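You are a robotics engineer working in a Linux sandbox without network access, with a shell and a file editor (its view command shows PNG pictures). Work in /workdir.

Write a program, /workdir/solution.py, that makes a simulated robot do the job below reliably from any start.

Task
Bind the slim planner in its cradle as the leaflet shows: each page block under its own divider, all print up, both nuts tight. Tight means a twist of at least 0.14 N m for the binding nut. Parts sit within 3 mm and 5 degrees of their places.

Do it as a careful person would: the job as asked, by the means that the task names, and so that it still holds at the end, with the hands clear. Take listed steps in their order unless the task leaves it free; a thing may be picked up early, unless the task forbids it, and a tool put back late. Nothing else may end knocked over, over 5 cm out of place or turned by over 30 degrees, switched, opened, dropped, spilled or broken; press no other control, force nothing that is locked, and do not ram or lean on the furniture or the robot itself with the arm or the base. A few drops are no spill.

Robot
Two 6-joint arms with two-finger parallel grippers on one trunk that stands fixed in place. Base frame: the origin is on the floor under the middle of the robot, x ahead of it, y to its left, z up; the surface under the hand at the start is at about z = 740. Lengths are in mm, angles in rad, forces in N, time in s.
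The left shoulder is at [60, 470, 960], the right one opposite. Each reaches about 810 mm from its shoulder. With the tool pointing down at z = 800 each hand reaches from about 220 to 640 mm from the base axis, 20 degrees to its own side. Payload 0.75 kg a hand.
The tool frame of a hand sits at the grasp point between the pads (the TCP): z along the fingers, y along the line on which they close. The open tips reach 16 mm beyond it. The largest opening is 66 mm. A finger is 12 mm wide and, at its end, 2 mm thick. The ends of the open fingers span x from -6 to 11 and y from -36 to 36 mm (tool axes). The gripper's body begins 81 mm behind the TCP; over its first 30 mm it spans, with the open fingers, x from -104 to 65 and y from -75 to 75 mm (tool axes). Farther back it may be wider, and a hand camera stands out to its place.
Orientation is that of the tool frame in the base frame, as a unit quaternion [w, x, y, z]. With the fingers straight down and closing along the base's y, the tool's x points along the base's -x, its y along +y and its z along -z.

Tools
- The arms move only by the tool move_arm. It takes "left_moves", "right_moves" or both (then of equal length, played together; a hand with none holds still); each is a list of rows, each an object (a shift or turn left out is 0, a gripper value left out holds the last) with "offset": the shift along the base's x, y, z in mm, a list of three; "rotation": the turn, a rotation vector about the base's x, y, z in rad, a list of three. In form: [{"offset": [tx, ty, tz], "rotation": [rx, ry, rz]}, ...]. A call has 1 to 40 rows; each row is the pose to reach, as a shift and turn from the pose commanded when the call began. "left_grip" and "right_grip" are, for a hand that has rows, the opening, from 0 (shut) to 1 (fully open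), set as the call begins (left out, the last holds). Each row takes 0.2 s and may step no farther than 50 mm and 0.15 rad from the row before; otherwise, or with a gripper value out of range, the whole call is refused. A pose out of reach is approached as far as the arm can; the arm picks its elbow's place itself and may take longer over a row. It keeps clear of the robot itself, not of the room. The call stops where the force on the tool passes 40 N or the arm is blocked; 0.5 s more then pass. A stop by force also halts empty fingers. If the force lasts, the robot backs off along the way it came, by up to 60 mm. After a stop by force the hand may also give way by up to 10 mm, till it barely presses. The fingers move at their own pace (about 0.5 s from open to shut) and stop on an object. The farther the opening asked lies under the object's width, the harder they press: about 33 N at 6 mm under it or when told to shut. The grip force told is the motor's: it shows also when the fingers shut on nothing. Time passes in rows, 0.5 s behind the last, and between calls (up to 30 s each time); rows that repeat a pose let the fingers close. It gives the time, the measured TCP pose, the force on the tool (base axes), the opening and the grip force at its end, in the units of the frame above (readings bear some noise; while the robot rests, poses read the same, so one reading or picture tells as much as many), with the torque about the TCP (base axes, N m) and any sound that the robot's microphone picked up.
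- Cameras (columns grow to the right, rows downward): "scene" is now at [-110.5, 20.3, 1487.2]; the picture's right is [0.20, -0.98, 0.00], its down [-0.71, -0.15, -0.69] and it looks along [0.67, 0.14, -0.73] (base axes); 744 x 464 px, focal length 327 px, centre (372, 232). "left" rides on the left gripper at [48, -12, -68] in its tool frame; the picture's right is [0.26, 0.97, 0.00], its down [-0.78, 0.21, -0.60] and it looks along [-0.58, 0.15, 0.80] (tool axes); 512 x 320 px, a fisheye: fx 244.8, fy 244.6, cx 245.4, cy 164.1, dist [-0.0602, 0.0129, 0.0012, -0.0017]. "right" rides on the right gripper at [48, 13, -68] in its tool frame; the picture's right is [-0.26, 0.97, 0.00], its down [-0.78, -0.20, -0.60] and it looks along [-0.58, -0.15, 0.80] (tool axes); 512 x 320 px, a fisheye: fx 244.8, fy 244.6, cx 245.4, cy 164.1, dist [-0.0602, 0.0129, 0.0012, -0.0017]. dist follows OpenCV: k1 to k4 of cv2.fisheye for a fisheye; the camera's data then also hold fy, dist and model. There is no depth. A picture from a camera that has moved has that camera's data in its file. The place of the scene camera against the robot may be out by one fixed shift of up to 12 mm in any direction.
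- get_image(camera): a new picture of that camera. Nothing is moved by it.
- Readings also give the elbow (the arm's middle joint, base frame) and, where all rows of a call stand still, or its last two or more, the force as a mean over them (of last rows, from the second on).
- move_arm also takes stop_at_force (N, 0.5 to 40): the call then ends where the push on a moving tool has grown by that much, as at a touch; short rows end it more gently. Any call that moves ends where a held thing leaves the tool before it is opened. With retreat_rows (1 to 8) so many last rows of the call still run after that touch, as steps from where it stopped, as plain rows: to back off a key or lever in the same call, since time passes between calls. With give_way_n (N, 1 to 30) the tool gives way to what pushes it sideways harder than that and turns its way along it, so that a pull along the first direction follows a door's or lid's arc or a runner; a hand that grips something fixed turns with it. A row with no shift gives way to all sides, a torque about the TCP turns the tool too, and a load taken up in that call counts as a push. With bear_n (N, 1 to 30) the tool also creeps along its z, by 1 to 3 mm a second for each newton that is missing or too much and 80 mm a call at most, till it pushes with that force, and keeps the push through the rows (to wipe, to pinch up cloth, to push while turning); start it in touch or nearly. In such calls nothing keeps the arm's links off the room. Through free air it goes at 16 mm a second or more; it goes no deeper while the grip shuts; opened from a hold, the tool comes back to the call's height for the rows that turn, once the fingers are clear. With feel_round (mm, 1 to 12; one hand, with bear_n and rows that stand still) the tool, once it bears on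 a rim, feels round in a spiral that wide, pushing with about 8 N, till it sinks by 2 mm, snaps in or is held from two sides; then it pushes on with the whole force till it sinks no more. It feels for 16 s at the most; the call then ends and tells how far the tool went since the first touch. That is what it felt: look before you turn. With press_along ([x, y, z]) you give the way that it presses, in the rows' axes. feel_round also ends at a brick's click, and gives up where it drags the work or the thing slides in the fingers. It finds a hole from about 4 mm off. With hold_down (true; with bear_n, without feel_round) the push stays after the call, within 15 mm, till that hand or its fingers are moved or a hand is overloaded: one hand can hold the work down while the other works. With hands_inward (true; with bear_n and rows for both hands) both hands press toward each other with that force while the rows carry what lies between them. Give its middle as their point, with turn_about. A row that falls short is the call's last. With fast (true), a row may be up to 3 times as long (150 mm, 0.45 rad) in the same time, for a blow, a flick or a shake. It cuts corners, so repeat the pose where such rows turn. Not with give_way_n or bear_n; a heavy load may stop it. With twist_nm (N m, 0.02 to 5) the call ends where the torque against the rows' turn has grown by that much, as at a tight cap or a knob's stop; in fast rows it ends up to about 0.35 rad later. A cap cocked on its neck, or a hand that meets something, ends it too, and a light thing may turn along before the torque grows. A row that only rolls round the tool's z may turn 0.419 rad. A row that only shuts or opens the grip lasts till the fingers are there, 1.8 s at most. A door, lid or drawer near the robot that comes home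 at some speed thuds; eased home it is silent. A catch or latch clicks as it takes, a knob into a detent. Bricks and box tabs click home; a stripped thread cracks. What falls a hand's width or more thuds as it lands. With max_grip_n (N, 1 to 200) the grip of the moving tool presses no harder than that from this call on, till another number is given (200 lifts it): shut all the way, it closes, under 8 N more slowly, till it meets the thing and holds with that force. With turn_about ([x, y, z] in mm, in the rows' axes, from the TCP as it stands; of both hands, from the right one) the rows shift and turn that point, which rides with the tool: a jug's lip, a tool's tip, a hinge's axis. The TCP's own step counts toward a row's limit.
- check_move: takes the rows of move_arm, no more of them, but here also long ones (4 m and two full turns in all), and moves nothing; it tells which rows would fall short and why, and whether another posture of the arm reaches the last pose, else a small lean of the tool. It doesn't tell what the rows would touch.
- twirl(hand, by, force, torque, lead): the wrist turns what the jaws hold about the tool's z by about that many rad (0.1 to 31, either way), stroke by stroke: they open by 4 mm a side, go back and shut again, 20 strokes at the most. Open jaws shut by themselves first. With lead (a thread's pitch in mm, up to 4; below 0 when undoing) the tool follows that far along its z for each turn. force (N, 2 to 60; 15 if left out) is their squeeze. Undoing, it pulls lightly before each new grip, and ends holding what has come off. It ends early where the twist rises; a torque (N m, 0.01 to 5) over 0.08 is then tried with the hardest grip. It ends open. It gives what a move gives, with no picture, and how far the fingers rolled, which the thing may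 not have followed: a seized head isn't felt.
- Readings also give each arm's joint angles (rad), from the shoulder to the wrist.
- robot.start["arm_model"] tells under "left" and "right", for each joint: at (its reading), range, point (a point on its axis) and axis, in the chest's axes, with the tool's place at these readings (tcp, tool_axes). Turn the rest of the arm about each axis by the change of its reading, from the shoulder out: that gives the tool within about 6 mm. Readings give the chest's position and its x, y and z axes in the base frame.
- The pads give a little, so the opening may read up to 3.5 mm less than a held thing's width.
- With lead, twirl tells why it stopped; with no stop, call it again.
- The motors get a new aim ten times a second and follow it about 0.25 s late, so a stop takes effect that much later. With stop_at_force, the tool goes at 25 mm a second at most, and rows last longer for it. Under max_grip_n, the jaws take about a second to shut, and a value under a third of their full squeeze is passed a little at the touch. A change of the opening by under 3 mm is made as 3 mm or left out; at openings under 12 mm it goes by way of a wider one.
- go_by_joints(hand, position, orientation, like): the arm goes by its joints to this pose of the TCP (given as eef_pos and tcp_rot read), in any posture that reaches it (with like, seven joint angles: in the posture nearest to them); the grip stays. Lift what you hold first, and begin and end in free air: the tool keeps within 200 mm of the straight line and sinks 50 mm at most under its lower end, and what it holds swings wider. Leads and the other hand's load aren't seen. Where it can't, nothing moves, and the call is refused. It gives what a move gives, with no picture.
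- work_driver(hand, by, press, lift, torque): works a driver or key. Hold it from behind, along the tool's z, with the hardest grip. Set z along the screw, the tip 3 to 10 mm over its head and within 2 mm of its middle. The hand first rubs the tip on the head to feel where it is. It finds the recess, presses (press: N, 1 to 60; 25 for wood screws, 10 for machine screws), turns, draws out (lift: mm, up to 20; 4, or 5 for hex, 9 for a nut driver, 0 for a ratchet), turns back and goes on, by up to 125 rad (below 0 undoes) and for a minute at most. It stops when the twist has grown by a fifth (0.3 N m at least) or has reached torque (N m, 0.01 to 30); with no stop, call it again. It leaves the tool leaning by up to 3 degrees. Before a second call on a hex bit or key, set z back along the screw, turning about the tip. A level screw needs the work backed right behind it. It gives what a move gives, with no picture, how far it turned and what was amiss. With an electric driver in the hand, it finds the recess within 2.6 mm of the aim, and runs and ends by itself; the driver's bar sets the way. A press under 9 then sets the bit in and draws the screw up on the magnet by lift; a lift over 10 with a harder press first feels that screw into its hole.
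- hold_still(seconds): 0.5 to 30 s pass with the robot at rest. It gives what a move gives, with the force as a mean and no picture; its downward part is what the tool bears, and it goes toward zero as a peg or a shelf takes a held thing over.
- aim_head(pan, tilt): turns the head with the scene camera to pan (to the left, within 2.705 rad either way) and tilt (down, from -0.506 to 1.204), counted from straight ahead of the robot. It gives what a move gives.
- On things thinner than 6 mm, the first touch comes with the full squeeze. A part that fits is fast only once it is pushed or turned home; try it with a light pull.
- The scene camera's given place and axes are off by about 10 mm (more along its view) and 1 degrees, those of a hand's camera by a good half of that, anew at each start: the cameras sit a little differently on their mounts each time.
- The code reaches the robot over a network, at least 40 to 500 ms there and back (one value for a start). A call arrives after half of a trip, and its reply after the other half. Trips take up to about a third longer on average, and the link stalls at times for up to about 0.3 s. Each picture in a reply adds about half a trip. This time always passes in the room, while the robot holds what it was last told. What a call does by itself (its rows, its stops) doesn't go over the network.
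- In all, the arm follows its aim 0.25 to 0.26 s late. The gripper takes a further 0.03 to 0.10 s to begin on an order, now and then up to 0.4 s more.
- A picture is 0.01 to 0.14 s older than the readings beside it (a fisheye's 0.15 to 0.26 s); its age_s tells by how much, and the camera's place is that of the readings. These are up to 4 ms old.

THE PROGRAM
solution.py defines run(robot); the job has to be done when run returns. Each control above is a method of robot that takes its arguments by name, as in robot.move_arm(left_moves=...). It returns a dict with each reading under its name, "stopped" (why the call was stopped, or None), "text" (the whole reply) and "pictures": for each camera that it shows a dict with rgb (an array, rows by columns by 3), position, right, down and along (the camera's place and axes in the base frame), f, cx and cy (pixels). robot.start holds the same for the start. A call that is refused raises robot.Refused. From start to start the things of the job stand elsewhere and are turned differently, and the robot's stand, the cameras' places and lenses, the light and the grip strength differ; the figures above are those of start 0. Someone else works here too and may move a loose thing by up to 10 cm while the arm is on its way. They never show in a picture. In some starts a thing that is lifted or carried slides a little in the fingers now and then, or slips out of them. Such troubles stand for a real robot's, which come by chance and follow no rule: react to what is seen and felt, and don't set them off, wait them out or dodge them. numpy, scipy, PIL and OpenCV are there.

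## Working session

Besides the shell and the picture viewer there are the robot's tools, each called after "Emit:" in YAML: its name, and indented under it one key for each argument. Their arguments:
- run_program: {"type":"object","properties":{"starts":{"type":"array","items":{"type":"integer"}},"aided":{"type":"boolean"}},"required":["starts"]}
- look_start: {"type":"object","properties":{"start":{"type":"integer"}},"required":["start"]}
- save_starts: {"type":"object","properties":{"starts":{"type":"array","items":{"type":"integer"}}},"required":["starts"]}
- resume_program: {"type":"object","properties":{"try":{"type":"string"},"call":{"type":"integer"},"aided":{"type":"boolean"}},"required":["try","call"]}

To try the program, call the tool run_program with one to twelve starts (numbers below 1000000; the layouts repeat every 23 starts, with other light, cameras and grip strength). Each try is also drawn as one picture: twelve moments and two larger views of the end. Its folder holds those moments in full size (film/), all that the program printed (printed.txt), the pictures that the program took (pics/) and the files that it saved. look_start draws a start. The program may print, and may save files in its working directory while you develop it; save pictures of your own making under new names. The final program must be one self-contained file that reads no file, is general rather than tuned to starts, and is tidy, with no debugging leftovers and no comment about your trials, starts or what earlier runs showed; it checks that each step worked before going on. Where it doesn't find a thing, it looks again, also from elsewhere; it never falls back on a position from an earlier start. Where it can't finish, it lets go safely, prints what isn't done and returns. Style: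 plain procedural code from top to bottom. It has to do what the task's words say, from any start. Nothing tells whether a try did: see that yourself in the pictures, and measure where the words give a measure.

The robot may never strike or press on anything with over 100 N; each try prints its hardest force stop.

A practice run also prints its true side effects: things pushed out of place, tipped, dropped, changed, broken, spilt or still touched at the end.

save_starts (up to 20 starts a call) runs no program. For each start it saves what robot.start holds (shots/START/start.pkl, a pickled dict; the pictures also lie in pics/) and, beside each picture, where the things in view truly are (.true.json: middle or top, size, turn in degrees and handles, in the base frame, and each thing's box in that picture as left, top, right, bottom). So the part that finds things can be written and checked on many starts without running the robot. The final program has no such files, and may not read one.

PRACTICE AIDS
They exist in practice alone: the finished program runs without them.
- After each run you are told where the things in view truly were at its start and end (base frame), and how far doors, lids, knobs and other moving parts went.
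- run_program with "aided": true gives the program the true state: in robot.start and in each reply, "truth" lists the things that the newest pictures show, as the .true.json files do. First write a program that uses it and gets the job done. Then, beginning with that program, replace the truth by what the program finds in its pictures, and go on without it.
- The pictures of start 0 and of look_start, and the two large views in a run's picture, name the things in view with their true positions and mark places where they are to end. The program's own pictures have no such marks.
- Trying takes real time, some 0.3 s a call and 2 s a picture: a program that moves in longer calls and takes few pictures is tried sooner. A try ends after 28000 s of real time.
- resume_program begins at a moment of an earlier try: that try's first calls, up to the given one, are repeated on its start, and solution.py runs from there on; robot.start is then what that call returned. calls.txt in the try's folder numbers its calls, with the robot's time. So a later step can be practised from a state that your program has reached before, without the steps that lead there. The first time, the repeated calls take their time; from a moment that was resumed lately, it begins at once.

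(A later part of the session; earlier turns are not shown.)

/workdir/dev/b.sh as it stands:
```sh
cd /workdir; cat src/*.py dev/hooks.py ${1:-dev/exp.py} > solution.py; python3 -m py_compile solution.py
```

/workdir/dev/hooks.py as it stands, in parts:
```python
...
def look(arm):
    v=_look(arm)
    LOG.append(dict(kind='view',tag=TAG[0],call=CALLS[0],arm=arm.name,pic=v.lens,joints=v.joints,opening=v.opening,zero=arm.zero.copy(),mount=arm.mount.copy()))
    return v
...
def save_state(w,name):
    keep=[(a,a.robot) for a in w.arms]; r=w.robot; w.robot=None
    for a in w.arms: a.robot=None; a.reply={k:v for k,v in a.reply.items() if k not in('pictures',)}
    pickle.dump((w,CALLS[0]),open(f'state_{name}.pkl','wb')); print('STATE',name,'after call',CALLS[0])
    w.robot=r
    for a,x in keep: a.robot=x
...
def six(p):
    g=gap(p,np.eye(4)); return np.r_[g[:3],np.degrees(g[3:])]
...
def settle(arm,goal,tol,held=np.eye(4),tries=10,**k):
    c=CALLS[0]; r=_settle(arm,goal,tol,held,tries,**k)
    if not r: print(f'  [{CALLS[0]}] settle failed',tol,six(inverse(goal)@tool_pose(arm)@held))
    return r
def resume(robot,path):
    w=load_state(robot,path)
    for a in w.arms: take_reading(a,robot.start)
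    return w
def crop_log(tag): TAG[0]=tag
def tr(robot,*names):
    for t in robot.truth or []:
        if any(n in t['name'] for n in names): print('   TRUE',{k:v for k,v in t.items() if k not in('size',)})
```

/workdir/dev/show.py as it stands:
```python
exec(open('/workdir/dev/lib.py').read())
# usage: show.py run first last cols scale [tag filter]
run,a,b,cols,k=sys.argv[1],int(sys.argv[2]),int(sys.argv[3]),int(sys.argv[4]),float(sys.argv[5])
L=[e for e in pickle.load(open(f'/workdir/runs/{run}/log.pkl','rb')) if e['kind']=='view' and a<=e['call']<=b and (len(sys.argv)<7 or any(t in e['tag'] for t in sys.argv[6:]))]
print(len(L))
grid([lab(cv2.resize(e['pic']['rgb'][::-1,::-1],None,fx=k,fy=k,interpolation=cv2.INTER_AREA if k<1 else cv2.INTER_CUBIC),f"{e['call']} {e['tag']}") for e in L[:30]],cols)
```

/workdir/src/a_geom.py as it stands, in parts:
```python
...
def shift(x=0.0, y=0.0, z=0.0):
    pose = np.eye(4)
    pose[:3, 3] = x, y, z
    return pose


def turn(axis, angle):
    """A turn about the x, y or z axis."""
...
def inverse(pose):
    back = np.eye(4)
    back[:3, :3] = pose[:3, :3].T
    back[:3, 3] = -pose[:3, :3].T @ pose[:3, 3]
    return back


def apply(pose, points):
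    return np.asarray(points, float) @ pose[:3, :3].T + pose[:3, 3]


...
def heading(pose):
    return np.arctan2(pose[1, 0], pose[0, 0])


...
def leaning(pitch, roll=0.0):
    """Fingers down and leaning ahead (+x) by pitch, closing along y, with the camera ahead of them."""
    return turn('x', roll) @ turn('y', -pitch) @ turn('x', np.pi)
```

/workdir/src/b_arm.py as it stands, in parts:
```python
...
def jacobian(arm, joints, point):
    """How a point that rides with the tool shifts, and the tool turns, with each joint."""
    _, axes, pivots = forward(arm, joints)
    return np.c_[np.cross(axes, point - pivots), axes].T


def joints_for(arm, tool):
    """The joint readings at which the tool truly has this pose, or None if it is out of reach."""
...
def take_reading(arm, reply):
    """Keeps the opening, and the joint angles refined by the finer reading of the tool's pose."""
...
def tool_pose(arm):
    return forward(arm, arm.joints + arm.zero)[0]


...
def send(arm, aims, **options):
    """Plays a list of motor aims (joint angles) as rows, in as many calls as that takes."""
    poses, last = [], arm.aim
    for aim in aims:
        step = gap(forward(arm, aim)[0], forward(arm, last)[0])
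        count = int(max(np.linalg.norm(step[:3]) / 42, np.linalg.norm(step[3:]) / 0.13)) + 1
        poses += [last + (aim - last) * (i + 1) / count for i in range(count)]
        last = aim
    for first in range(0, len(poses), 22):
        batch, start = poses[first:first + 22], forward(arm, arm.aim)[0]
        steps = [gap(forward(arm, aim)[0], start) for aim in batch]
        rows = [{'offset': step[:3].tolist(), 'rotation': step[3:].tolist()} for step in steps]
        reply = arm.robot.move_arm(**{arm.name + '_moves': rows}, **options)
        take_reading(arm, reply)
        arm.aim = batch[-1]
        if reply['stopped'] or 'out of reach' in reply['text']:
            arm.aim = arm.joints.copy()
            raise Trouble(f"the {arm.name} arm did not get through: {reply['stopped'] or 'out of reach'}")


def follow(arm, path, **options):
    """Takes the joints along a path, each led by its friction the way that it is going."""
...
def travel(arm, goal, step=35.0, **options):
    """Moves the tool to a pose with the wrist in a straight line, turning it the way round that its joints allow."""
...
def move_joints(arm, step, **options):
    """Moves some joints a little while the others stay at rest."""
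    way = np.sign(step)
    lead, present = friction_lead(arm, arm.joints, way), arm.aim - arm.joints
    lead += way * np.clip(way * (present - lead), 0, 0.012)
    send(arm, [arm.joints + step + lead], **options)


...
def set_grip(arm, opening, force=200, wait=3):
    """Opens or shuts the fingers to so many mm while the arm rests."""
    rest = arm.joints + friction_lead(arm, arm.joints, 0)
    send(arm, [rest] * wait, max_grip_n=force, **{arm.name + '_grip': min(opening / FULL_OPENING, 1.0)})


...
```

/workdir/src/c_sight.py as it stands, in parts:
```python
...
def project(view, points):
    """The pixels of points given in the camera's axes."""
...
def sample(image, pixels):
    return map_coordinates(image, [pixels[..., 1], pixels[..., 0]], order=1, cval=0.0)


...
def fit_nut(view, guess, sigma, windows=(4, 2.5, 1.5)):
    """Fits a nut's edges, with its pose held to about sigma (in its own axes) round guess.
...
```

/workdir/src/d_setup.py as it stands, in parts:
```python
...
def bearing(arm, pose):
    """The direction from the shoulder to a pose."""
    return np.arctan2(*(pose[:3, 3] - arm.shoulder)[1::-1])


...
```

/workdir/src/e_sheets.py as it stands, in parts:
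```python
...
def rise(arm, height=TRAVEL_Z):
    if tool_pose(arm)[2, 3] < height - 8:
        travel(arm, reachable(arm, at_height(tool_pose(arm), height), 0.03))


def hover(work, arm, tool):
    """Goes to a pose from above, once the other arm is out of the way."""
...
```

Emit:
resume_program:
  try: "017_start0"
  call: 531
  aided: true

```text
start 0: the program ran to its end; ended at 776 s after 51 calls; force stops 0; side effects: none; picture: runs/019_start0/film.png
truly, at the start (base frame, mm): page block middle [480.0, -207.0, 760.0], turned -90.0 degrees; tab divider middle [480.0, 299.0, 758.0], turned -90.0 degrees; page block middle [622.0, 270.0, 760.0], turned 0.0 degrees; tab divider middle [480.0, -121.0, 758.0], turned -90.0 degrees; page block middle [480.0, 213.0, 760.0], turned -90.0 degrees; tab divider middle [480.0, -301.0, 758.0], turned -90.0 degrees; page block middle [622.0, 80.0, 760.0], turned 0.0 degrees; tab divider middle [480.0, 119.0, 758.0], turned -90.0 degrees; planner front cover middle [625.0, -110.0, 758.0], turned 0.0 degrees; binding nut middle [674.0, -305.0, 754.0], turned 144.0 degrees; binding nut middle [579.0, -237.0, 754.0], turned -172.0 degrees; planner back cover middle [485.0, 0.0, 788.0], turned -90.0 degrees; binding board middle [525.0, 0.0, 753.0], turned -90.0 degrees
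truly, at the end (base frame, mm): page block middle [485.0, 4.0, 769.0], turned -90.0 degrees; tab divider middle [485.0, 0.0, 774.0], turned -90.0 degrees; page block middle [486.0, 4.0, 778.0], turned -90.0 degrees; tab divider middle [485.0, 0.0, 782.0], turned -90.0 degrees; page block middle [485.0, 3.0, 787.0], turned -90.0 degrees; tab divider middle [485.0, 0.0, 791.0], turned -90.0 degrees; page block middle [485.0, 4.0, 796.0], turned -90.0 degrees; tab divider middle [485.0, 0.0, 800.0], turned -90.0 degrees; planner front cover middle [486.0, 1.0, 802.0], turned -90.0 degrees; binding nut middle [674.0, -305.0, 754.0], turned 144.0 degrees; binding nut middle [445.0, 27.0, 813.0], turned -54.0 degrees; planner back cover middle [486.0, 0.0, 788.0], turned -90.0 degrees; binding board middle [525.0, 0.0, 753.0], turned -90.0 degrees; planner leaflet middle [803.0, 11.0, 873.0], turned -89.0 degrees
re': [674.0, -305.0, 754.0], 'yaw': 144.0, 'tilt': 0, 'foot_top_z': [749.0, 759.0]}
   TRUE {'name': 'binding nut', 'centre': [560.0, -291.0, 867.0], 'yaw': -162.0, 'tilt': 1, 'foot_top_z': [861.0, 872.0]}
[-0.32 -0.14  1.87 -0.71 -0.89  0.  ] 0.9629629629629629
tip [428.96  20.2  814.55   0.     0.     0.24]
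True
[-0.18  0.7  12.56  0.12  0.22  0.5 ]
   TRUE {'name': 'binding nut', 'centre': [674.0, -305.0, 754.0], 'yaw': 144.0, 'tilt': 0, 'foot_top_z': [749.0, 759.0]}
   TRUE {'name': 'binding nut', 'centre': [436.0, 21.0, 825.0], 'yaw': -128.0, 'tilt': 1, 'foot_top_z': [820.0, 830.0]}
STATE b after call 564
5 [ 1.68  0.46  6.22  0.26 -0.29 -0.12]
   TRUE {'name': 'binding nut', 'centre': [674.0, -305.0, 754.0], 'yaw': 144.0, 'tilt': 0, 'foot_top_z': [749.0, 759.0]}
   TRUE {'name': 'binding nut', 'centre': [438.0, 21.0, 819.0], 'yaw': -129.0, 'tilt': 1, 'foot_top_z': [814.0, 824.0]}
2 [ 1.82  0.84  6.23  0.36 -0.42 -0.01]
   TRUE {'name': 'binding nut', 'centre': [674.0, -305.0, 754.0], 'yaw': 144.0, 'tilt': 0, 'foot_top_z': [749.0, 759.0]}
   TRUE {'name': 'binding nut', 'centre': [438.0, 22.0, 819.0], 'yaw': -129.0, 'tilt': 1, 'foot_top_z': [814.0, 824.0]}
-1 [ 2.02  1.53  5.97  0.48 -0.49  0.08]
   TRUE {'name': 'binding nut', 'centre': [674.0, -305.0, 754.0], 'yaw': 144.0, 'tilt': 0, 'foot_top_z': [749.0, 759.0]}
   TRUE {'name': 'binding nut', 'centre': [438.0, 22.0, 819.0], 'yaw': -129.0, 'tilt': 1, 'foot_top_z': [814.0, 824.0]}
-4 [ 2.52  1.85  5.66  0.6  -0.51  0.13]
   TRUE {'name': 'binding nut', 'centre': [674.0, -305.0, 754.0], 'yaw': 144.0, 'tilt': 0, 'foot_top_z': [749.0, 759.0]}
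   TRUE {'name': 'binding nut', 'centre': [438.0, 23.0, 819.0], 'yaw': -129.0, 'tilt': 2, 'foot_top_z': [813.0, 824.0]}
   TRUE {'name': 'binding nut', 'centre': [674.0, -305.0, 754.0], 'yaw': 144.0, 'tilt': 0, 'foot_top_z': [749.0, 759.0]}
   TRUE {'name': 'binding nut', 'centre': [445.0, 27.0, 813.0], 'yaw': -54.0, 'tilt': 90, 'foot_top_z': [800.0, 826.0]}
   TRUE {'name': 'planner front cover', 'centre': [486.0, 1.0, 802.0], 'yaw': -90.0, 'tilt': 0, 'foot_top_z': [801.0, 804.0]}
   TRUE {'name': 'binding nut', 'centre': [674.0, -305.0, 754.0], 'yaw': 144.0, 'tilt': 0, 'foot_top_z': [749.0, 759.0]}
   TRUE {'name': 'binding nut', 'centre': [445.0, 27.0, 813.0], 'yaw': -54.0, 'tilt': 90, 'foot_top_z': [800.0, 826.0]}
   TRUE {'name': 'planner back cover', 'centre': [486.0, 0.0, 788.0], 'yaw': -90.0, 'tilt': 0, 'foot_top_z': [763.0, 814.0]}
STATE c after call 582
```

```bash
cd /workdir; python3 - <<'EOF'
s=open('dev/hooks.py').read()
s=s[:s.index("def tr(robot")]+'''def tr(robot,*names,near=None):
    print('   TRUE',' | '.join(f"{t['name'][-9:]} {t['centre']} yaw {t['yaw']} tilt {t['tilt']} z {t['foot_top_z']}"+''.join(f' {k}={v}' for k,v in t.items() if k not in('name','centre','size','yaw','tilt','foot_top_z')) for t in robot.truth or [] if any(n in t['name'] for n in names) and (near is None or np.hypot(t['centre'][0]-near[0],t['centre'][1]-near[1])<45)))
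def see_tip(v,post):
    x,y=np.meshgrid(*[np.arange(-5,5.01,.1)]*2,indexing='ij')
    im=sample(v.rgb[...,0],project(v,apply(inverse(v.camera)@post,np.stack([x,y,0*x],-1))))
    m=im>0.5*(im.max()+120)
    return post@shift(x[m].mean(),y[m].mean())
'''
open('dev/hooks.py','w').write(s)
EOF
cat > dev/exp.py <<'EOF'
def main(robot):
    w=resume(robot,'/workdir/runs/019_start0/state_b.pkl'); L,R=w.arms
    held,post=w.held,w.post; N=(436,21)
    goal=shift(*post[:3,3])@shift(z=5)
    arc=jacobian(R,R.joints+R.zero,goal[:3,3])[:3,1]
    above=shift(*arc/arc[2]*6)@goal; TAG[0]='dip'
    for _ in range(2):
        print(settle(R,above,(.3,2,.015,.03),held,20,on_arc=True)); look(R); print(six(inverse(goal)@tool_pose(R)@held)); tr(robot,'nut',near=N)
    for _ in range(5):
        move_joints(R,np.array([0,3/-arc[2],0,0,0,0])); look(R); print(six(inverse(goal)@tool_pose(R)@held),R.reply['right_wrist_force']); tr(robot,'nut',near=N)
    save_state(w,'c')
    set_grip(R,34); look(R); tr(robot,'nut',near=N); rise(R); look(R); tr(robot,'nut',near=N)
    save_state(w,'d')
EOF
sh dev/b.sh
```

```text
(no output)
```

Emit:
resume_program:
  try: "019_start0"
  call: 564
  aided: true

```text
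start 0: the program ran to its end; ended at 790 s after 33 calls; force stops 0; side effects: none; picture: runs/020_start0/film.png
truly, at the start (base frame, mm): page block middle [480.0, -207.0, 760.0], turned -90.0 degrees; tab divider middle [480.0, 299.0, 758.0], turned -90.0 degrees; page block middle [622.0, 270.0, 760.0], turned 0.0 degrees; tab divider middle [480.0, -121.0, 758.0], turned -90.0 degrees; page block middle [480.0, 213.0, 760.0], turned -90.0 degrees; tab divider middle [480.0, -301.0, 758.0], turned -90.0 degrees; page block middle [622.0, 80.0, 760.0], turned 0.0 degrees; tab divider middle [480.0, 119.0, 758.0], turned -90.0 degrees; planner front cover middle [625.0, -110.0, 758.0], turned 0.0 degrees; binding nut middle [674.0, -305.0, 754.0], turned 144.0 degrees; binding nut middle [579.0, -237.0, 754.0], turned -172.0 degrees; planner back cover middle [485.0, 0.0, 788.0], turned -90.0 degrees; binding board middle [525.0, 0.0, 753.0], turned -90.0 degrees
truly, at the end (base frame, mm): page block middle [485.0, 3.0, 769.0], turned -90.0 degrees; tab divider middle [486.0, -1.0, 774.0], turned -90.0 degrees; page block middle [486.0, 3.0, 778.0], turned -90.0 degrees; tab divider middle [485.0, -1.0, 782.0], turned -90.0 degrees; page block middle [485.0, 2.0, 787.0], turned -90.0 degrees; tab divider middle [485.0, -1.0, 791.0], turned -90.0 degrees; page block middle [485.0, 3.0, 796.0], turned -90.0 degrees; tab divider middle [486.0, -1.0, 800.0], turned -90.0 degrees; planner front cover middle [486.0, 0.0, 803.0], turned -90.0 degrees; binding nut middle [674.0, -305.0, 754.0], turned 144.0 degrees; binding nut middle [436.0, 21.0, 814.0], turned -129.0 degrees; planner back cover middle [486.0, 0.0, 788.0], turned -90.0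 degrees; binding board middle [525.0, 0.0, 753.0], turned -90.0 degrees; planner leaflet middle [803.0, 11.0, 873.0], turned -89.0 degrees
True
[0.88 1.07 5.51 0.22 0.05 0.66]
   TRUE nding nut [437.0, 22.0, 823.0] yaw -128.0 tilt 1 z [818.0, 828.0]
True
[0.86 0.84 5.41 0.21 0.06 0.66]
   TRUE nding nut [437.0, 22.0, 823.0] yaw -128.0 tilt 1 z [818.0, 828.0]
[ 1.25  0.05  2.92  0.22 -0.05  0.45] [0.8, 1.7, 2.7]
   TRUE nding nut [437.0, 21.0, 820.0] yaw -128.0 tilt 1 z [815.0, 826.0]
[-0.45 -0.97 -2.69 -0.16  0.4   0.45] [-0.4, -0.7, 0.3]
   TRUE nding nut [436.0, 20.0, 815.0] yaw -128.0 tilt 0 z [810.0, 820.0]
[-0.34 -0.49 -3.18 -0.13  0.33  0.66] [-0.8, -0.1, 6.1]
   TRUE nding nut [435.0, 20.0, 814.0] yaw -128.0 tilt 0 z [809.0, 819.0]
[-0.33 -0.28 -3.37 -0.16  0.35  0.72] [-4.4, -7.2, 6.2]
   TRUE nding nut [436.0, 20.0, 814.0] yaw -128.0 tilt 0 z [809.0, 819.0]
[-0.16 -0.   -3.47 -0.09  0.3   0.61] [-4.1, -4.7, 8.9]
   TRUE nding nut [436.0, 21.0, 814.0] yaw -129.0 tilt 0 z [809.0, 819.0]
STATE c after call 591
   TRUE nding nut [436.0, 21.0, 814.0] yaw -129.0 tilt 0 z [809.0, 819.0]
   TRUE nding nut [436.0, 21.0, 814.0] yaw -129.0 tilt 0 z [809.0, 819.0]
STATE d after call 597
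```

```bash
cd /workdir; cat > dev/exp.py <<'EOF'
def main(robot):
    w=resume(robot,'/workdir/runs/020_start0/state_d.pkl'); L,R=w.arms
    post=w.post; N=(436,21)
    nut=shift(*post[:3,3])@shift(z=1)
    t=nut@turn('z',bearing(L,nut)+np.pi)@leaning(0)@shift(0,0,-13)
    set_grip(L,34); hover(w,L,shift(z=20)@t); TAG[0]='left'
    v=look(L); f=fit_nut(v,nut,[3,3,3,.002,.002,.001],(8,4,2.5,1.5)); print(six(f.pose),f.share)
    t=shift(*(f.pose[:3,3]-nut[:3,3]))@t
    travel(L,t); print(settle(L,t,(.5,1,.01,.05))); look(L); save_state(w,'e')
    for i in range(9):
        r=robot.twirl(hand='left',by=6.28,force=10,lead=0.8,torque=0.2); take_reading(L,r); print(r['text'][:r['text'].index('time')] if 'time' in r['text'] else r['text'],r['stopped'])
        if i==0: print(r['text'])
        look(L); print(six(inverse(t)@tool_pose(L))); tr(robot,'nut',near=N); tr(robot,'back cover')
        if 'twist' in str(r['stopped']): break
EOF
sh dev/b.sh
```

```text
(no output)
```

Emit:
resume_program:
  try: "020_start0"
  call: 597
  aided: true

```text
start 0: the program ran to its end; ended at 902 s after 41 calls; force stops 0; side effects: none; picture: runs/021_start0/film.png
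truly, at the start (base frame, mm): page block middle [480.0, -207.0, 760.0], turned -90.0 degrees; tab divider middle [480.0, 299.0, 758.0], turned -90.0 degrees; page block middle [622.0, 270.0, 760.0], turned 0.0 degrees; tab divider middle [480.0, -121.0, 758.0], turned -90.0 degrees; page block middle [480.0, 213.0, 760.0], turned -90.0 degrees; tab divider middle [480.0, -301.0, 758.0], turned -90.0 degrees; page block middle [622.0, 80.0, 760.0], turned 0.0 degrees; tab divider middle [480.0, 119.0, 758.0], turned -90.0 degrees; planner front cover middle [625.0, -110.0, 758.0], turned 0.0 degrees; binding nut middle [674.0, -305.0, 754.0], turned 144.0 degrees; binding nut middle [579.0, -237.0, 754.0], turned -172.0 degrees; planner back cover middle [485.0, 0.0, 788.0], turned -90.0 degrees; binding board middle [525.0, 0.0, 753.0], turned -90.0 degrees
truly, at the end (base frame, mm): page block middle [484.0, 4.0, 769.0], turned -90.0 degrees; tab divider middle [485.0, 0.0, 774.0], turned -90.0 degrees; page block middle [486.0, 4.0, 778.0], turned -90.0 degrees; tab divider middle [485.0, 0.0, 782.0], turned -90.0 degrees; page block middle [484.0, 3.0, 787.0], turned -90.0 degrees; tab divider middle [485.0, 0.0, 791.0], turned -90.0 degrees; page block middle [485.0, 4.0, 796.0], turned -90.0 degrees; tab divider middle [485.0, 0.0, 800.0], turned -90.0 degrees; planner front cover middle [486.0, 0.0, 803.0], turned -90.0 degrees; binding nut middle [674.0, -305.0, 754.0], turned 144.0 degrees; binding nut middle [435.0, 21.0, 814.0], turned -5.0 degrees; planner back cover middle [485.0, 0.0, 788.0], turned -90.0 degrees; binding board middle [525.0, 0.0, 753.0], turned -90.0 degrees; planner leaflet middle [803.0, 11.0, 873.0], turned -89.0 degrees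; caddy middle [335.0, -730.0, 757.0], turned -90.0 degrees; burnisher middle [185.0, -690.0, 752.0], turned -86.0 degrees
4.8]
right_tcp_rot: [0.016, 0.976, -0.192, 0.106]
right_wrist_force: [0.6, 0.8, 1.1]
right_mean force: [1.24, 0.23, 0.58]
right_wrist_torque: [-0.06, 0.14, -0.04]
right_grip_width: 34.0
right_grasp_force: 0.1
right_joint angles: [0.209, -0.117, 0.0, 2.08, -0.133, 0.997, -2.484]
right_elbow: [83.9, -465.0, 1265.0]
chest position: [-0.1, -0.0, 960.0]
chest axes: [[1.0, 0.0, 0.0], [0.0, 1.0, 0.0], [0.0, 0.0, 1.0]]
head pan, tilt: [-0.002, 0.85]
fingers rolled: 4.73
strokes: 7
stopped: the grip shut on nothing
[ -1.62   1.99  -8.98  -0.68  -0.13 156.69]
   TRUE nding nut [435.0, 21.0, 814.0] yaw -5.0 tilt 0 z [809.0, 819.0]
   TRUE ack cover [485.0, 0.0, 788.0] yaw -90.0 tilt 0 z [763.0, 814.0]
 the jaws are shut, and hold nothing
[ -1.86   1.78  -8.95  -0.71  -0.11 156.77]
   TRUE nding nut [435.0, 21.0, 814.0] yaw -5.0 tilt 0 z [809.0, 819.0]
   TRUE ack cover [485.0, 0.0, 788.0] yaw -90.0 tilt 0 z [763.0, 814.0]
 the jaws are shut, and hold nothing
[ -1.87   1.66  -8.95  -0.73  -0.04 156.79]
   TRUE nding nut [435.0, 21.0, 814.0] yaw -5.0 tilt 0 z [809.0, 819.0]
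   TRUE ack cover [485.0, 0.0, 788.0] yaw -90.0 tilt 0 z [763.0, 814.0]
 the jaws are shut, and hold nothing
[ -1.93   1.6   -8.89  -0.69  -0.04 156.79]
   TRUE nding nut [435.0, 21.0, 814.0] yaw -5.0 tilt 0 z [809.0, 819.0]
   TRUE ack cover [485.0, 0.0, 788.0] yaw -90.0 tilt 0 z [763.0, 814.0]
 the jaws are shut, and hold nothing
[ -1.88   1.52  -8.7   -0.67  -0.04 156.8 ]
   TRUE nding nut [435.0, 21.0, 814.0] yaw -5.0 tilt 0 z [809.0, 819.0]
   TRUE ack cover [485.0, 0.0, 788.0] yaw -90.0 tilt 0 z [763.0, 814.0]
 the jaws are shut, and hold nothing
[ -1.82   1.46  -8.47  -0.62   0.03 156.81]
   TRUE nding nut [435.0, 21.0, 814.0] yaw -5.0 tilt 0 z [809.0, 819.0]
   TRUE ack cover [485.0, 0.0, 788.0] yaw -90.0 tilt 0 z [763.0, 814.0]
 the jaws are shut, and hold nothing
[ -1.93   1.34  -8.28  -0.65   0.02 156.82]
   TRUE nding nut [435.0, 21.0, 814.0] yaw -5.0 tilt 0 z [809.0, 819.0]
   TRUE ack cover [485.0, 0.0, 788.0] yaw -90.0 tilt 0 z [763.0, 814.0]
 the jaws are shut, and hold nothing
[ -1.88   1.33  -8.08  -0.61  -0.02 156.81]
   TRUE nding nut [435.0, 21.0, 814.0] yaw -5.0 tilt 0 z [809.0, 819.0]
   TRUE ack cover [485.0, 0.0, 788.0] yaw -90.0 tilt 0 z [763.0, 814.0]
 the jaws are shut, and hold nothing
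[ -1.83   1.25  -7.98  -0.59   0.   156.76]
   TRUE nding nut [435.0, 21.0, 814.0] yaw -5.0 tilt 0 z [809.0, 819.0]
   TRUE ack cover [485.0, 0.0, 788.0] yaw -90.0 tilt 0 z [763.0, 814.0]
```

```bash
cd /workdir; head -22 runs/021_start0/printed.txt | cut -c1-220; python3 dev/show.py 021_start0 0 618 3 1
```

```text
[427.64  21.73 816.68  -0.    -0.01  -0.  ] 0.8823529411764706
True
STATE e after call 611
 the grip shut on nothing
time_s: 866.7
left_eef_pos: [435.5, 14.5, 836.6]
left_tcp_rot: [0.009, 0.973, -0.231, 0.026]
left_wrist_force: [-3.5, 5.5, -0.7]
left_mean force: [-4.44, 5.67, -0.28]
left_wrist_torque: [-0.13, -0.04, 0.01]
left_grip_width: 0.0
left_grasp_force: 19.0
left_joint angles: [0.887, 0.984, 0.0, 0.721, -0.017, 1.384, -2.719]
left_elbow: [238.9, 251.0, 1076.1]
right_eef_pos: [394.9, -421.5, 954.8]
right_tcp_rot: [0.016, 0.976, -0.192, 0.106]
right_wrist_force: [0.6, 0.8, 1.1]
right_mean force: [1.24, 0.23, 0.58]
right_wrist_torque: [-0.06, 0.14, -0.04]
right_grip_width: 34.0
right_grasp_force: 0.1
right_joint angles: [0.209, -0.117, 0.0, 2.08, -0.133, 0.997, -2.484]
4
```

View /workdir/m.png

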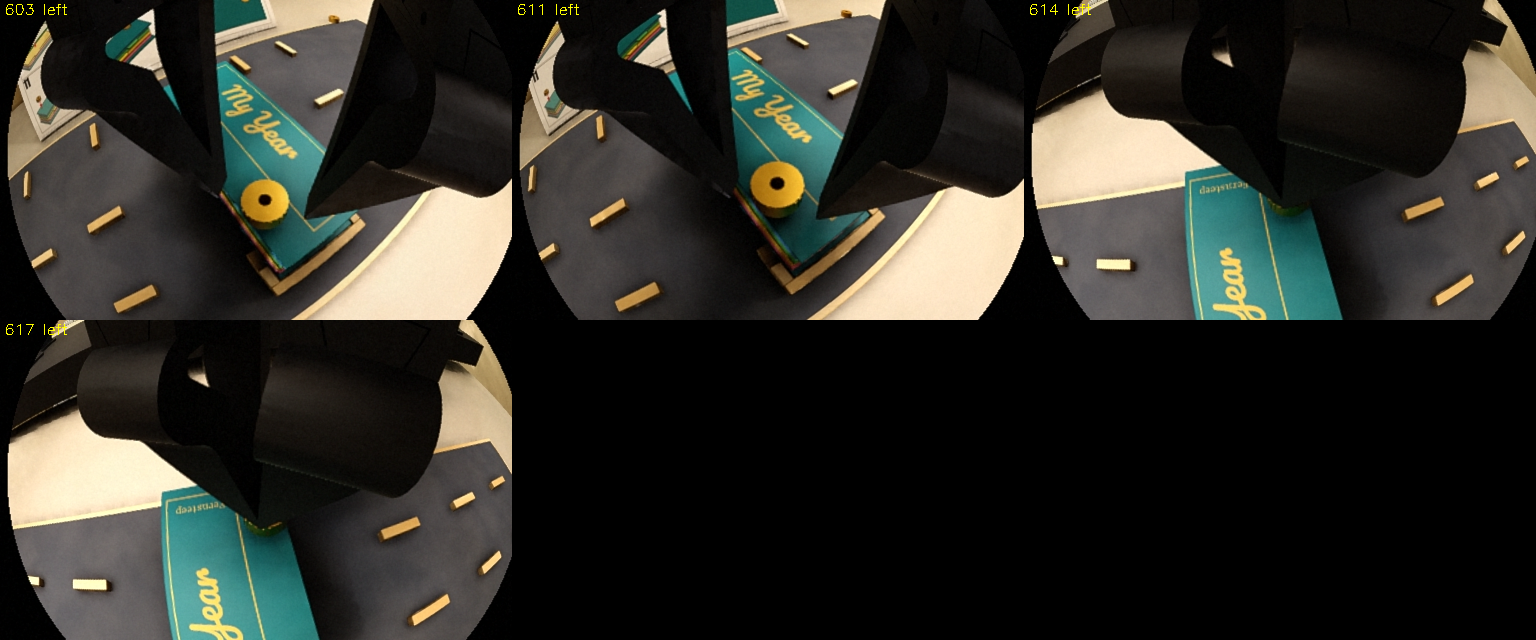

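```bash
cd /workdir; cat > dev/exp.py <<'EOF'
def roll_to(L,q,**k):
    a=L.aim.copy(); a[5]=q; send(L,[a,a],**k)
def main(robot):
    w=resume(robot,'/workdir/runs/021_start0/state_e.pkl'); L,R=w.arms
    post=w.post; N=(436,21); t=tool_pose(L); print(six(t))
    z0=t[2,3]-1
    for i in range(10):
        roll_to(L,2.6)
        v=look(L); f=fit_nut(v,shift(*t[:2,3],z0-13),[1.5,1.5,3,.002,.002,.001],(8,4,2.5,1.5)); 
        goal=shift(*t[:2,3],z0-0.5*i)@turn('z',heading(tool_pose(L)))@leaning(0); settle(L,goal,(.8,.8,.015,.1))
        set_grip(L,0,10,6); out=[]
        for q in (1.3,0,-1.3,-2.6):
            try: roll_to(L,q,twist_nm=0.1)
            except Trouble as e: print(e); break
            finally: out.append((round(L.joints[5],3),L.reply['left_wrist_torque'][2]))
        print(i,'nut',f.pose[:3,3],round(f.share,2),'tool',tool_pose(L)[:3,3],L.opening,L.reply['left_grasp_force'],out)
        if len(out)<4 or abs(L.joints[5]+2.6)>.1: save_state(w,'f'); look(L); tr(robot,'nut',near=N); break
        set_grip(L,30); look(L); tr(robot,'nut',near=N)
EOF
sh dev/b.sh
```

```text
(no output)
```

Emit:
resume_program:
  try: "021_start0"
  call: 611
  aided: true

```text
start 0: the program ran to its end; ended at 837 s after 13 calls; force stops 0; side effects: none; picture: runs/022_start0/film.png
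truly, at the start (base frame, mm): page block middle [480.0, -207.0, 760.0], turned -90.0 degrees; tab divider middle [480.0, 299.0, 758.0], turned -90.0 degrees; page block middle [622.0, 270.0, 760.0], turned 0.0 degrees; tab divider middle [480.0, -121.0, 758.0], turned -90.0 degrees; page block middle [480.0, 213.0, 760.0], turned -90.0 degrees; tab divider middle [480.0, -301.0, 758.0], turned -90.0 degrees; page block middle [622.0, 80.0, 760.0], turned 0.0 degrees; tab divider middle [480.0, 119.0, 758.0], turned -90.0 degrees; planner front cover middle [625.0, -110.0, 758.0], turned 0.0 degrees; binding nut middle [674.0, -305.0, 754.0], turned 144.0 degrees; binding nut middle [579.0, -237.0, 754.0], turned -172.0 degrees; planner back cover middle [485.0, 0.0, 788.0], turned -90.0 degrees; binding board middle [525.0, 0.0, 753.0], turned -90.0 degrees
truly, at the end (base frame, mm): page block middle [485.0, 4.0, 769.0], turned -90.0 degrees; tab divider middle [485.0, 0.0, 774.0], turned -90.0 degrees; page block middle [486.0, 4.0, 778.0], turned -90.0 degrees; tab divider middle [485.0, 0.0, 782.0], turned -90.0 degrees; page block middle [485.0, 3.0, 787.0], turned -90.0 degrees; tab divider middle [485.0, -1.0, 791.0], turned -90.0 degrees; page block middle [485.0, 3.0, 796.0], turned -90.0 degrees; tab divider middle [486.0, -1.0, 800.0], turned -90.0 degrees; planner front cover middle [486.0, 0.0, 803.0], turned -90.0 degrees; binding nut middle [674.0, -305.0, 754.0], turned 144.0 degrees; binding nut middle [436.0, 21.0, 814.0], turned -59.0 degrees; planner back cover middle [485.0, 0.0, 788.0], turned -90.0 degrees; binding board middle [525.0, 0.0, 753.0], turned -90.0 degrees; planner leaflet middle [803.0, 11.0, 873.0], turned -89.0 degrees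; caddy middle [335.0, -730.0, 757.0], turned -90.0 degrees; burnisher middle [185.0, -690.0, 752.0], turned -86.0 degrees
[ 428.24   21.04  831.28  -76.83 -162.6     0.01]
0 nut [428.37  20.64 817.  ] 0.94 tool [428.3   21.45 831.58] 19.3 8.9 [(np.float64(1.305), 0.04), (np.float64(0.005), 0.0), (np.float64(-1.295), 0.07), (np.float64(-2.594), 0.06)]
   TRUE nding nut [436.0, 21.0, 814.0] yaw -59.0 tilt 0 z [809.0, 819.0]
Traceback (most recent call last):
  File "solution.py", line 1155, in run
    try: main(robot)
         ~~~~^^^^^^^
  File "solution.py", line 1199, in main
    roll_to(L,2.6)
    ~~~~~~~^^^^^^^
  File "solution.py", line 1193, in roll_to
    a=L.aim.copy(); a[5]=q; send(L,[a,a],**k)
                            ~~~~^^^^^^^^^^^^^
  File "solution.py", line 178, in send
    reply = arm.robot.move_arm(**{arm.name + '_moves': rows}, **options)
  File "solution.py", line 1130, in g
    CALLS[0]+=1; r=f(*a,**k)
                   ~^^^^^^^^
Refused: row 1 steps farther than a row can; nothing moved
```

```bash
cd /workdir; python3 - <<'EOF'
p='src/b_arm.py'; s=open(p).read()
s=s.replace("count = int(max(np.linalg.norm(step[:3]) / 42, np.linalg.norm(step[3:]) / 0.13)) + 1","count = int(max(np.linalg.norm(step[:3]) / 42, np.linalg.norm(step[3:]) / 0.13, np.abs(aim - last).max() / 0.3)) + 1")
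open(p,'w').write(s)
EOF
sed -i 's/a=L.aim.copy(); a\[5\]=q; send(L,\[a,a\],\*\*k)/a=L.aim.copy(); a[5]=q; send(L,list(np.linspace(L.aim,a,6)[1:])+[a],**k)/' dev/exp.py; sh dev/b.sh
```

```text
(no output)
```

Emit:
resume_program:
  try: "021_start0"
  call: 611
  aided: true

```text
start 0: the program ran to its end; ended at 1082 s after 118 calls; force stops 0; side effects: pl nut1 is still touched; picture: runs/023_start0/film.png
truly, at the start (base frame, mm): page block middle [480.0, -207.0, 760.0], turned -90.0 degrees; tab divider middle [480.0, 299.0, 758.0], turned -90.0 degrees; page block middle [622.0, 270.0, 760.0], turned 0.0 degrees; tab divider middle [480.0, -121.0, 758.0], turned -90.0 degrees; page block middle [480.0, 213.0, 760.0], turned -90.0 degrees; tab divider middle [480.0, -301.0, 758.0], turned -90.0 degrees; page block middle [622.0, 80.0, 760.0], turned 0.0 degrees; tab divider middle [480.0, 119.0, 758.0], turned -90.0 degrees; planner front cover middle [625.0, -110.0, 758.0], turned 0.0 degrees; binding nut middle [674.0, -305.0, 754.0], turned 144.0 degrees; binding nut middle [579.0, -237.0, 754.0], turned -172.0 degrees; planner back cover middle [485.0, 0.0, 788.0], turned -90.0 degrees; binding board middle [525.0, 0.0, 753.0], turned -90.0 degrees
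truly, at the end (base frame, mm): page block middle [484.0, 3.0, 769.0], turned -90.0 degrees; tab divider middle [484.0, -1.0, 774.0], turned -90.0 degrees; page block middle [485.0, 3.0, 778.0], turned -90.0 degrees; tab divider middle [484.0, -1.0, 783.0], turned -90.0 degrees; page block middle [484.0, 2.0, 787.0], turned -90.0 degrees; tab divider middle [485.0, -1.0, 792.0], turned -89.0 degrees; page block middle [485.0, 3.0, 796.0], turned -89.0 degrees; tab divider middle [485.0, -1.0, 801.0], turned -89.0 degrees; planner front cover middle [485.0, -1.0, 803.0], turned -89.0 degrees; binding nut middle [674.0, -305.0, 754.0], turned 144.0 degrees; binding nut middle [434.0, 20.0, 810.0], turned -118.0 degrees; planner back cover middle [484.0, -1.0, 788.0], turned -90.0 degrees; binding board middle [525.0, 0.0, 753.0], turned -90.0 degrees; planner leaflet middle [803.0, 11.0, 873.0], turned -89.0 degrees; caddy middle [335.0, -730.0, 757.0], turned -90.0 degrees; burnisher middle [185.0, -690.0, 752.0], turned -86.0 degrees
[ 428.24   21.03  831.56  -76.84 -162.61    0.02]
0 nut [428.24  20.8  816.77] 0.96 tool [427.77  21.98 829.31] 18.1 8.9 [(np.float64(1.304), 0.01), (np.float64(0.006), 0.02), (np.float64(-1.291), 0.05), (np.float64(-2.595), 0.02)]
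   TRUE nding nut [435.0, 21.0, 814.0] yaw -43.0 tilt 0 z [809.0, 819.0]
1 nut [428.21  20.98 816.4 ] 0.79 tool [428.1   20.77 829.03] 18.0 9.8 [(np.float64(1.304), 0.03), (np.float64(0.003), 0.03), (np.float64(-1.295), 0.03), (np.float64(-2.595), 0.03)]
   TRUE nding nut [436.0, 20.0, 813.0] yaw 47.0 tilt 0 z [808.0, 818.0]
2 nut [428.56  20.33 815.64] 0.81 tool [428.66  20.72 829.62] 19.4 9.7 [(np.float64(1.306), 0.06), (np.float64(0.008), 0.02), (np.float64(-1.296), 0.03), (np.float64(-2.597), 0.05)]
   TRUE nding nut [435.0, 21.0, 813.0] yaw 113.0 tilt 0 z [808.0, 818.0]
3 nut [428.15  20.56 815.38] 0.94 tool [428.68  20.99 829.27] 18.1 9.4 [(np.float64(1.306), 0.05), (np.float64(0.007), 0.01), (np.float64(-1.293), 0.03), (np.float64(-2.594), 0.05)]
   TRUE nding nut [435.0, 21.0, 812.0] yaw -177.0 tilt 0 z [807.0, 817.0]
4 nut [427.42  20.49 814.46] 0.9 tool [428.24  20.79 829.5 ] 19.4 9.3 [(np.float64(1.305), 0.02), (np.float64(0.009), 0.04), (np.float64(-1.294), 0.08), (np.float64(-2.589), 0.04)]
   TRUE nding nut [436.0, 21.0, 811.0] yaw -112.0 tilt 0 z [806.0, 816.0]
5 nut [428.44  20.18 814.05] 0.96 tool [428.81  20.79 829.88] 18.1 9.4 [(np.float64(1.306), 0.04), (np.float64(0.009), 0.02), (np.float64(-1.294), 0.02), (np.float64(-2.591), 0.05)]
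   TRUE nding nut [435.0, 21.0, 811.0] yaw -42.0 tilt 0 z [806.0, 816.0]
6 nut [428.01  20.51 813.45] 0.94 tool [428.15  21.55 826.3 ] 18.0 9.7 [(np.float64(1.308), 0.0), (np.float64(0.009), 0.06), (np.float64(-1.297), 0.05), (np.float64(-2.594), 0.04)]
   TRUE nding nut [435.0, 21.0, 810.0] yaw 47.0 tilt 0 z [805.0, 815.0]
the left arm did not get through: stopped in row 4 (left hand): the held thing left the tool; the commanded pose is now the measured one
7 nut [427.96  21.11 812.45] 0.96 tool [436.62  28.82 827.04] 0.0 25.5 [(np.float64(1.306), 0.03), (np.float64(0.007), 0.06), (np.float64(-1.294), 0.05), (np.float64(-1.621), 0.01)]
STATE f after call 727
   TRUE
```

```bash
cd /workdir; cat > dev/exp.py <<'EOF'
TURN_AT=np.array([4.5,0,15])
def turning_pose(arm,nut,pitch,angle):
    return nut@turn('z',bearing(arm,nut)+np.pi+angle)@leaning(-pitch)@shift(*-TURN_AT)
def sweep(arm,nut,pitch,a,b,**k):
    path=[joints_for(arm,turning_pose(arm,nut,pitch,x)) for x in np.linspace(a,b,int(abs(a-b)/0.1)+2)[1:]]
    follow(arm,path,**k)
def tz(L): return round(float(np.dot(L.reply['left_wrist_torque'],tool_pose(L)[:3,2])),3)
def main(robot):
    w=resume(robot,'/workdir/runs/023_start0/state_f.pkl'); L,R=w.arms
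    N=(436,21); nut=shift(428,20.8,812); P,A=.52,.8
    rise(L); set_grip(L,32); hover(w,L,shift(z=15)@turning_pose(L,nut,P,A)); travel(L,turning_pose(L,nut,P,A))
    for i,F in enumerate((10,10,10,10,10,10,10,10)):
        v=look(L); f=fit_nut(v,nut,[1.5,1.5,1.5,.002,.002,.001],(8,4,2.5,1.5)); tr(robot,'nut','back',near=(460,10))
        nut=shift(*f.pose[:3,3]); t=turning_pose(L,nut,P,A); c=CALLS[0]; e0=(tool_pose(L)-t)[:3,3]
        settle(L,t,(1,1,.02,.1)); print(i,'nut',nut[:3,3],round(f.share,2),'arrive',e0,'nudges',CALLS[0]-c)
        save_state(w,f'g{i}')
        set_grip(L,0,F,6); out=[(tz(L),L.opening)]
        for a,b in ((A,0),(0,-A)):
            sweep(L,nut,P,a,b); out.append((tz(L),(tool_pose(L)-turning_pose(L,nut,P,b))[:3,3].round(1).tolist(),L.reply['left_wrist_force']))
        print('   ',out)
        set_grip(L,32); sweep(L,nut,P,-A,A)
EOF
sed -i "s/; print('STATE',name,'after call',CALLS\[0\])/; print('STATE',name,CALLS[0],end=' ')/" dev/hooks.py; sh dev/b.sh
```

```text
(no output)
```

Emit:
resume_program:
  try: "023_start0"
  call: 727
  aided: true

```text
start 0: the program ran to its end; ended at 1292 s after 142 calls; force stops 0; side effects: none; picture: runs/024_start0/film.png
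truly, at the start (base frame, mm): page block middle [480.0, -207.0, 760.0], turned -90.0 degrees; tab divider middle [480.0, 299.0, 758.0], turned -90.0 degrees; page block middle [622.0, 270.0, 760.0], turned 0.0 degrees; tab divider middle [480.0, -121.0, 758.0], turned -90.0 degrees; page block middle [480.0, 213.0, 760.0], turned -90.0 degrees; tab divider middle [480.0, -301.0, 758.0], turned -90.0 degrees; page block middle [622.0, 80.0, 760.0], turned 0.0 degrees; tab divider middle [480.0, 119.0, 758.0], turned -90.0 degrees; planner front cover middle [625.0, -110.0, 758.0], turned 0.0 degrees; binding nut middle [674.0, -305.0, 754.0], turned 144.0 degrees; binding nut middle [579.0, -237.0, 754.0], turned -172.0 degrees; planner back cover middle [485.0, 0.0, 788.0], turned -90.0 degrees; binding board middle [525.0, 0.0, 753.0], turned -90.0 degrees
truly, at the end (base frame, mm): page block middle [484.0, 3.0, 769.0], turned -90.0 degrees; tab divider middle [484.0, -1.0, 774.0], turned -90.0 degrees; page block middle [485.0, 3.0, 778.0], turned -90.0 degrees; tab divider middle [484.0, -1.0, 783.0], turned -90.0 degrees; page block middle [484.0, 2.0, 787.0], turned -90.0 degrees; tab divider middle [485.0, -1.0, 792.0], turned -89.0 degrees; page block middle [485.0, 3.0, 796.0], turned -89.0 degrees; tab divider middle [485.0, -1.0, 801.0], turned -89.0 degrees; planner front cover middle [485.0, -1.0, 803.0], turned -89.0 degrees; binding nut middle [674.0, -305.0, 754.0], turned 144.0 degrees; binding nut middle [434.0, 20.0, 810.0], turned -118.0 degrees; planner back cover middle [484.0, -1.0, 788.0], turned -90.0 degrees; binding board middle [525.0, 0.0, 753.0], turned -90.0 degrees; planner leaflet middle [803.0, 11.0, 873.0], turned -89.0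 degrees; caddy middle [335.0, -730.0, 757.0], turned -90.0 degrees; burnisher middle [185.0, -690.0, 752.0], turned -86.0 degrees
20.0, 810.0] yaw -118.0 tilt 0 z [805.0, 815.0] | ack cover [484.0, -1.0, 788.0] yaw -90.0 tilt 0 z [763.0, 814.0]
  [779] settle failed (1, 1, 0.02, 0.1) [ -9.4   -2.14 -11.12  -1.97   0.21  -1.46]
2 nut [426.45  21.21 811.08] 0.9 arrive [ 1.82 -3.5  15.69] nudges 10
STATE g2 779     [(0.01, 0.0), (0.014, [2.8, -3.6, 14.4], [5.0, -6.4, -2.2]), (0.007, [2.8, -2.6, 14.7], [-5.8, 5.0, 0.9])]
   TRUE nding nut [434.0, 20.0, 810.0] yaw -118.0 tilt 0 z [805.0, 815.0] | ack cover [484.0, -1.0, 788.0] yaw -90.0 tilt 0 z [763.0, 814.0]
  [796] settle failed (1, 1, 0.02, 0.1) [ -9.48  -1.64 -12.2   -2.17   0.33  -1.31]
3 nut [426.33  21.15 811.23] 0.92 arrive [ 1.77 -3.94 15.06] nudges 10
STATE g3 796     [(-0.04, 7.3), (0.031, [3.0, -3.6, 13.7], [4.4, -7.6, -2.4]), (0.026, [2.3, -2.6, 14.6], [-4.5, 5.4, 1.9])]
   TRUE nding nut [434.0, 20.0, 810.0] yaw -118.0 tilt 0 z [805.0, 815.0] | ack cover [484.0, -1.0, 788.0] yaw -90.0 tilt 0 z [763.0, 814.0]
  [813] settle failed (1, 1, 0.02, 0.1) [ -9.67  -1.73 -11.5   -1.76   0.06  -0.93]
4 nut [426.45  21.17 811.  ] 0.9 arrive [ 1.38 -3.18 15.46] nudges 10
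STATE g4 813     [(-0.016, 0.0), (0.014, [2.8, -3.2, 14.3], [5.9, -7.1, -1.6]), (0.045, [2.8, -3.3, 14.6], [-5.5, 4.7, -0.1])]
   TRUE nding nut [434.0, 20.0, 810.0] yaw -118.0 tilt 0 z [805.0, 815.0] | ack cover [484.0, -1.0, 788.0] yaw -90.0 tilt 0 z [763.0, 814.0]
  [830] settle failed (1, 1, 0.02, 0.1) [ -9.7   -2.02 -12.09  -1.93   0.24  -1.26]
5 nut [426.32  21.18 811.2 ] 0.92 arrive [ 1.9  -3.85 14.85] nudges 10
STATE g5 830     [(-0.074, 6.4), (0.026, [2.9, -3.3, 14.4], [5.5, -6.8, -2.4]), (0.017, [2.1, -2.9, 14.3], [-5.8, 5.1, 0.6])]
   TRUE nding nut [434.0, 20.0, 810.0] yaw -118.0 tilt 0 z [805.0, 815.0] | ack cover [484.0, -1.0, 788.0] yaw -90.0 tilt 0 z [763.0, 814.0]
  [847] settle failed (1, 1, 0.02, 0.1) [ -9.89  -2.31 -11.87  -2.03   0.24  -1.43]
6 nut [426.39  21.19 811.18] 0.9 arrive [ 1.76 -3.48 15.18] nudges 10
STATE g6 847     [(0.011, 6.4), (0.022, [3.7, -3.5, 14.4], [5.0, -6.5, -2.7]), (0.025, [2.7, -3.2, 14.8], [-5.9, 5.0, 1.0])]
   TRUE nding nut [434.0, 20.0, 810.0] yaw -118.0 tilt 0 z [805.0, 815.0] | ack cover [484.0, -1.0, 788.0] yaw -90.0 tilt 0 z [763.0, 814.0]
  [864] settle failed (1, 1, 0.02, 0.1) [ -9.05  -2.11 -12.28  -2.28   0.16  -1.53]
7 nut [426.43  21.18 811.19] 0.95 arrive [ 1.66 -3.6  14.88] nudges 10
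STATE g7 864     [(-0.017, 6.1), (0.006, [2.3, -3.7, 13.9], [4.8, -6.7, -1.7]), (0.032, [2.3, -2.5, 14.5], [-5.9, 4.9, 0.7])]
```

```bash
cd /workdir; sed -i 's/    rise(L); set_grip(L,32); hover/    rise(L); jump(L,tool_pose(L)); set_grip(L,32); hover/; s/(10,10,10,10,10,10,10,10)/(10,10,10,10,10,10,10)/' dev/exp.py; sh dev/b.sh
```

```text
(no output)
```

Emit:
resume_program:
  try: "023_start0"
  call: 727
  aided: true

```text
start 0: the program ran to its end; ended at 1206 s after 64 calls; force stops 0; side effects: none; picture: runs/025_start0/film.png
truly, at the start (base frame, mm): page block middle [480.0, -207.0, 760.0], turned -90.0 degrees; tab divider middle [480.0, 299.0, 758.0], turned -90.0 degrees; page block middle [622.0, 270.0, 760.0], turned 0.0 degrees; tab divider middle [480.0, -121.0, 758.0], turned -90.0 degrees; page block middle [480.0, 213.0, 760.0], turned -90.0 degrees; tab divider middle [480.0, -301.0, 758.0], turned -90.0 degrees; page block middle [622.0, 80.0, 760.0], turned 0.0 degrees; tab divider middle [480.0, 119.0, 758.0], turned -90.0 degrees; planner front cover middle [625.0, -110.0, 758.0], turned 0.0 degrees; binding nut middle [674.0, -305.0, 754.0], turned 144.0 degrees; binding nut middle [579.0, -237.0, 754.0], turned -172.0 degrees; planner back cover middle [485.0, 0.0, 788.0], turned -90.0 degrees; binding board middle [525.0, 0.0, 753.0], turned -90.0 degrees
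truly, at the end (base frame, mm): page block middle [484.0, 3.0, 769.0], turned -90.0 degrees; tab divider middle [485.0, -1.0, 774.0], turned -90.0 degrees; page block middle [485.0, 3.0, 778.0], turned -90.0 degrees; tab divider middle [484.0, -1.0, 783.0], turned -90.0 degrees; page block middle [484.0, 2.0, 787.0], turned -90.0 degrees; tab divider middle [485.0, -1.0, 792.0], turned -90.0 degrees; page block middle [485.0, 3.0, 796.0], turned -90.0 degrees; tab divider middle [485.0, -1.0, 801.0], turned -90.0 degrees; planner front cover middle [485.0, 0.0, 803.0], turned -90.0 degrees; binding nut middle [674.0, -305.0, 754.0], turned 144.0 degrees; binding nut middle [435.0, 21.0, 810.0], turned -125.0 degrees; planner back cover middle [485.0, 0.0, 788.0], turned -90.0 degrees; binding board middle [525.0, 0.0, 753.0], turned -90.0 degrees; planner leaflet middle [803.0, 11.0, 873.0], turned -89.0 degrees; caddy middle [335.0, -730.0, 757.0], turned -90.0 degrees; burnisher middle [185.0, -690.0, 752.0], turned -86.0 degrees
   TRUE nding nut [434.0, 20.0, 810.0] yaw -118.0 tilt 0 z [805.0, 815.0] | ack cover [484.0, -1.0, 788.0] yaw -90.0 tilt 0 z [763.0, 814.0]
0 nut [426.56  21.11 811.06] 0.85 arrive [ 0.98 -0.67 -0.1 ] nudges 2
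STATE g0 738     [(0.021, 18.2), (0.069, [0.1, 0.2, -0.6], [3.1, -4.3, -0.7]), (-0.006, [0.1, 0.2, -0.4], [-6.5, 5.7, 2.0])]
   TRUE nding nut [435.0, 21.0, 810.0] yaw -122.0 tilt 0 z [805.0, 815.0] | ack cover [485.0, 0.0, 788.0] yaw -90.0 tilt 0 z [763.0, 814.0]
1 nut [426.73  21.94 811.17] 0.88 arrive [-0.4  -1.05 -0.59] nudges 4
STATE g1 749     [(0.041, 18.5), (0.059, [0.0, -0.1, -0.2], [5.1, -6.9, 0.5]), (0.057, [-0.1, 0.2, -0.1], [-6.7, 4.9, 1.1])]
   TRUE nding nut [435.0, 21.0, 810.0] yaw -123.0 tilt 0 z [805.0, 815.0] | ack cover [485.0, 0.0, 788.0] yaw -90.0 tilt 0 z [763.0, 814.0]
2 nut [426.82  22.21 810.97] 0.82 arrive [-0.67 -0.7  -0.56] nudges 0
STATE g2 756     [(0.062, 18.5), (0.019, [0.0, 0.1, -0.9], [4.6, -5.1, -0.8]), (0.105, [-0.1, -0.1, -0.5], [-6.9, 5.6, 2.5])]
   TRUE nding nut [435.0, 21.0, 810.0] yaw -123.0 tilt 0 z [805.0, 815.0] | ack cover [485.0, 0.0, 788.0] yaw -90.0 tilt 0 z [763.0, 814.0]
3 nut [426.95  21.94 811.26] 0.82 arrive [-0.58 -0.59 -0.9 ] nudges 0
STATE g3 763     [(0.037, 18.6), (0.074, [-0.1, -0.2, -1.3], [4.2, -6.5, -0.1]), (0.037, [-0.3, 0.5, -0.7], [-6.1, 5.8, 1.9])]
   TRUE nding nut [435.0, 21.0, 810.0] yaw -124.0 tilt 0 z [805.0, 815.0] | ack cover [485.0, 0.0, 788.0] yaw -90.0 tilt 0 z [763.0, 814.0]
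4 nut [426.78  22.1  811.03] 0.88 arrive [-0.4  -0.31 -0.63] nudges 0
STATE g4 770     [(0.03, 18.6), (0.024, [0.2, 0.2, -0.7], [3.6, -5.7, -1.2]), (0.046, [0.1, 0.8, -0.4], [-6.1, 5.6, 1.2])]
   TRUE nding nut [435.0, 21.0, 810.0] yaw -124.0 tilt 0 z [805.0, 815.0] | ack cover [485.0, 0.0, 788.0] yaw -90.0 tilt 0 z [763.0, 814.0]
5 nut [427.07  22.1  811.11] 0.83 arrive [-0.78 -0.37 -0.94] nudges 0
STATE g5 777     [(0.047, 18.6), (0.044, [-0.1, 0.2, -1.0], [3.6, -4.3, -1.3]), (0.036, [-0.3, 0.9, -0.5], [-6.4, 5.8, 1.0])]
   TRUE nding nut [435.0, 21.0, 810.0] yaw -124.0 tilt 0 z [805.0, 815.0] | ack cover [485.0, 0.0, 788.0] yaw -90.0 tilt 0 z [763.0, 814.0]
6 nut [426.74  22.   811.28] 0.82 arrive [-0.13  0.08 -1.06] nudges 2
STATE g6 786     [(0.032, 18.7), (0.045, [-0.0, 0.4, -0.9], [3.8, -5.5, 0.1]), (0.086, [0.1, 0.6, -0.5], [-5.8, 5.1, 0.8])]
```

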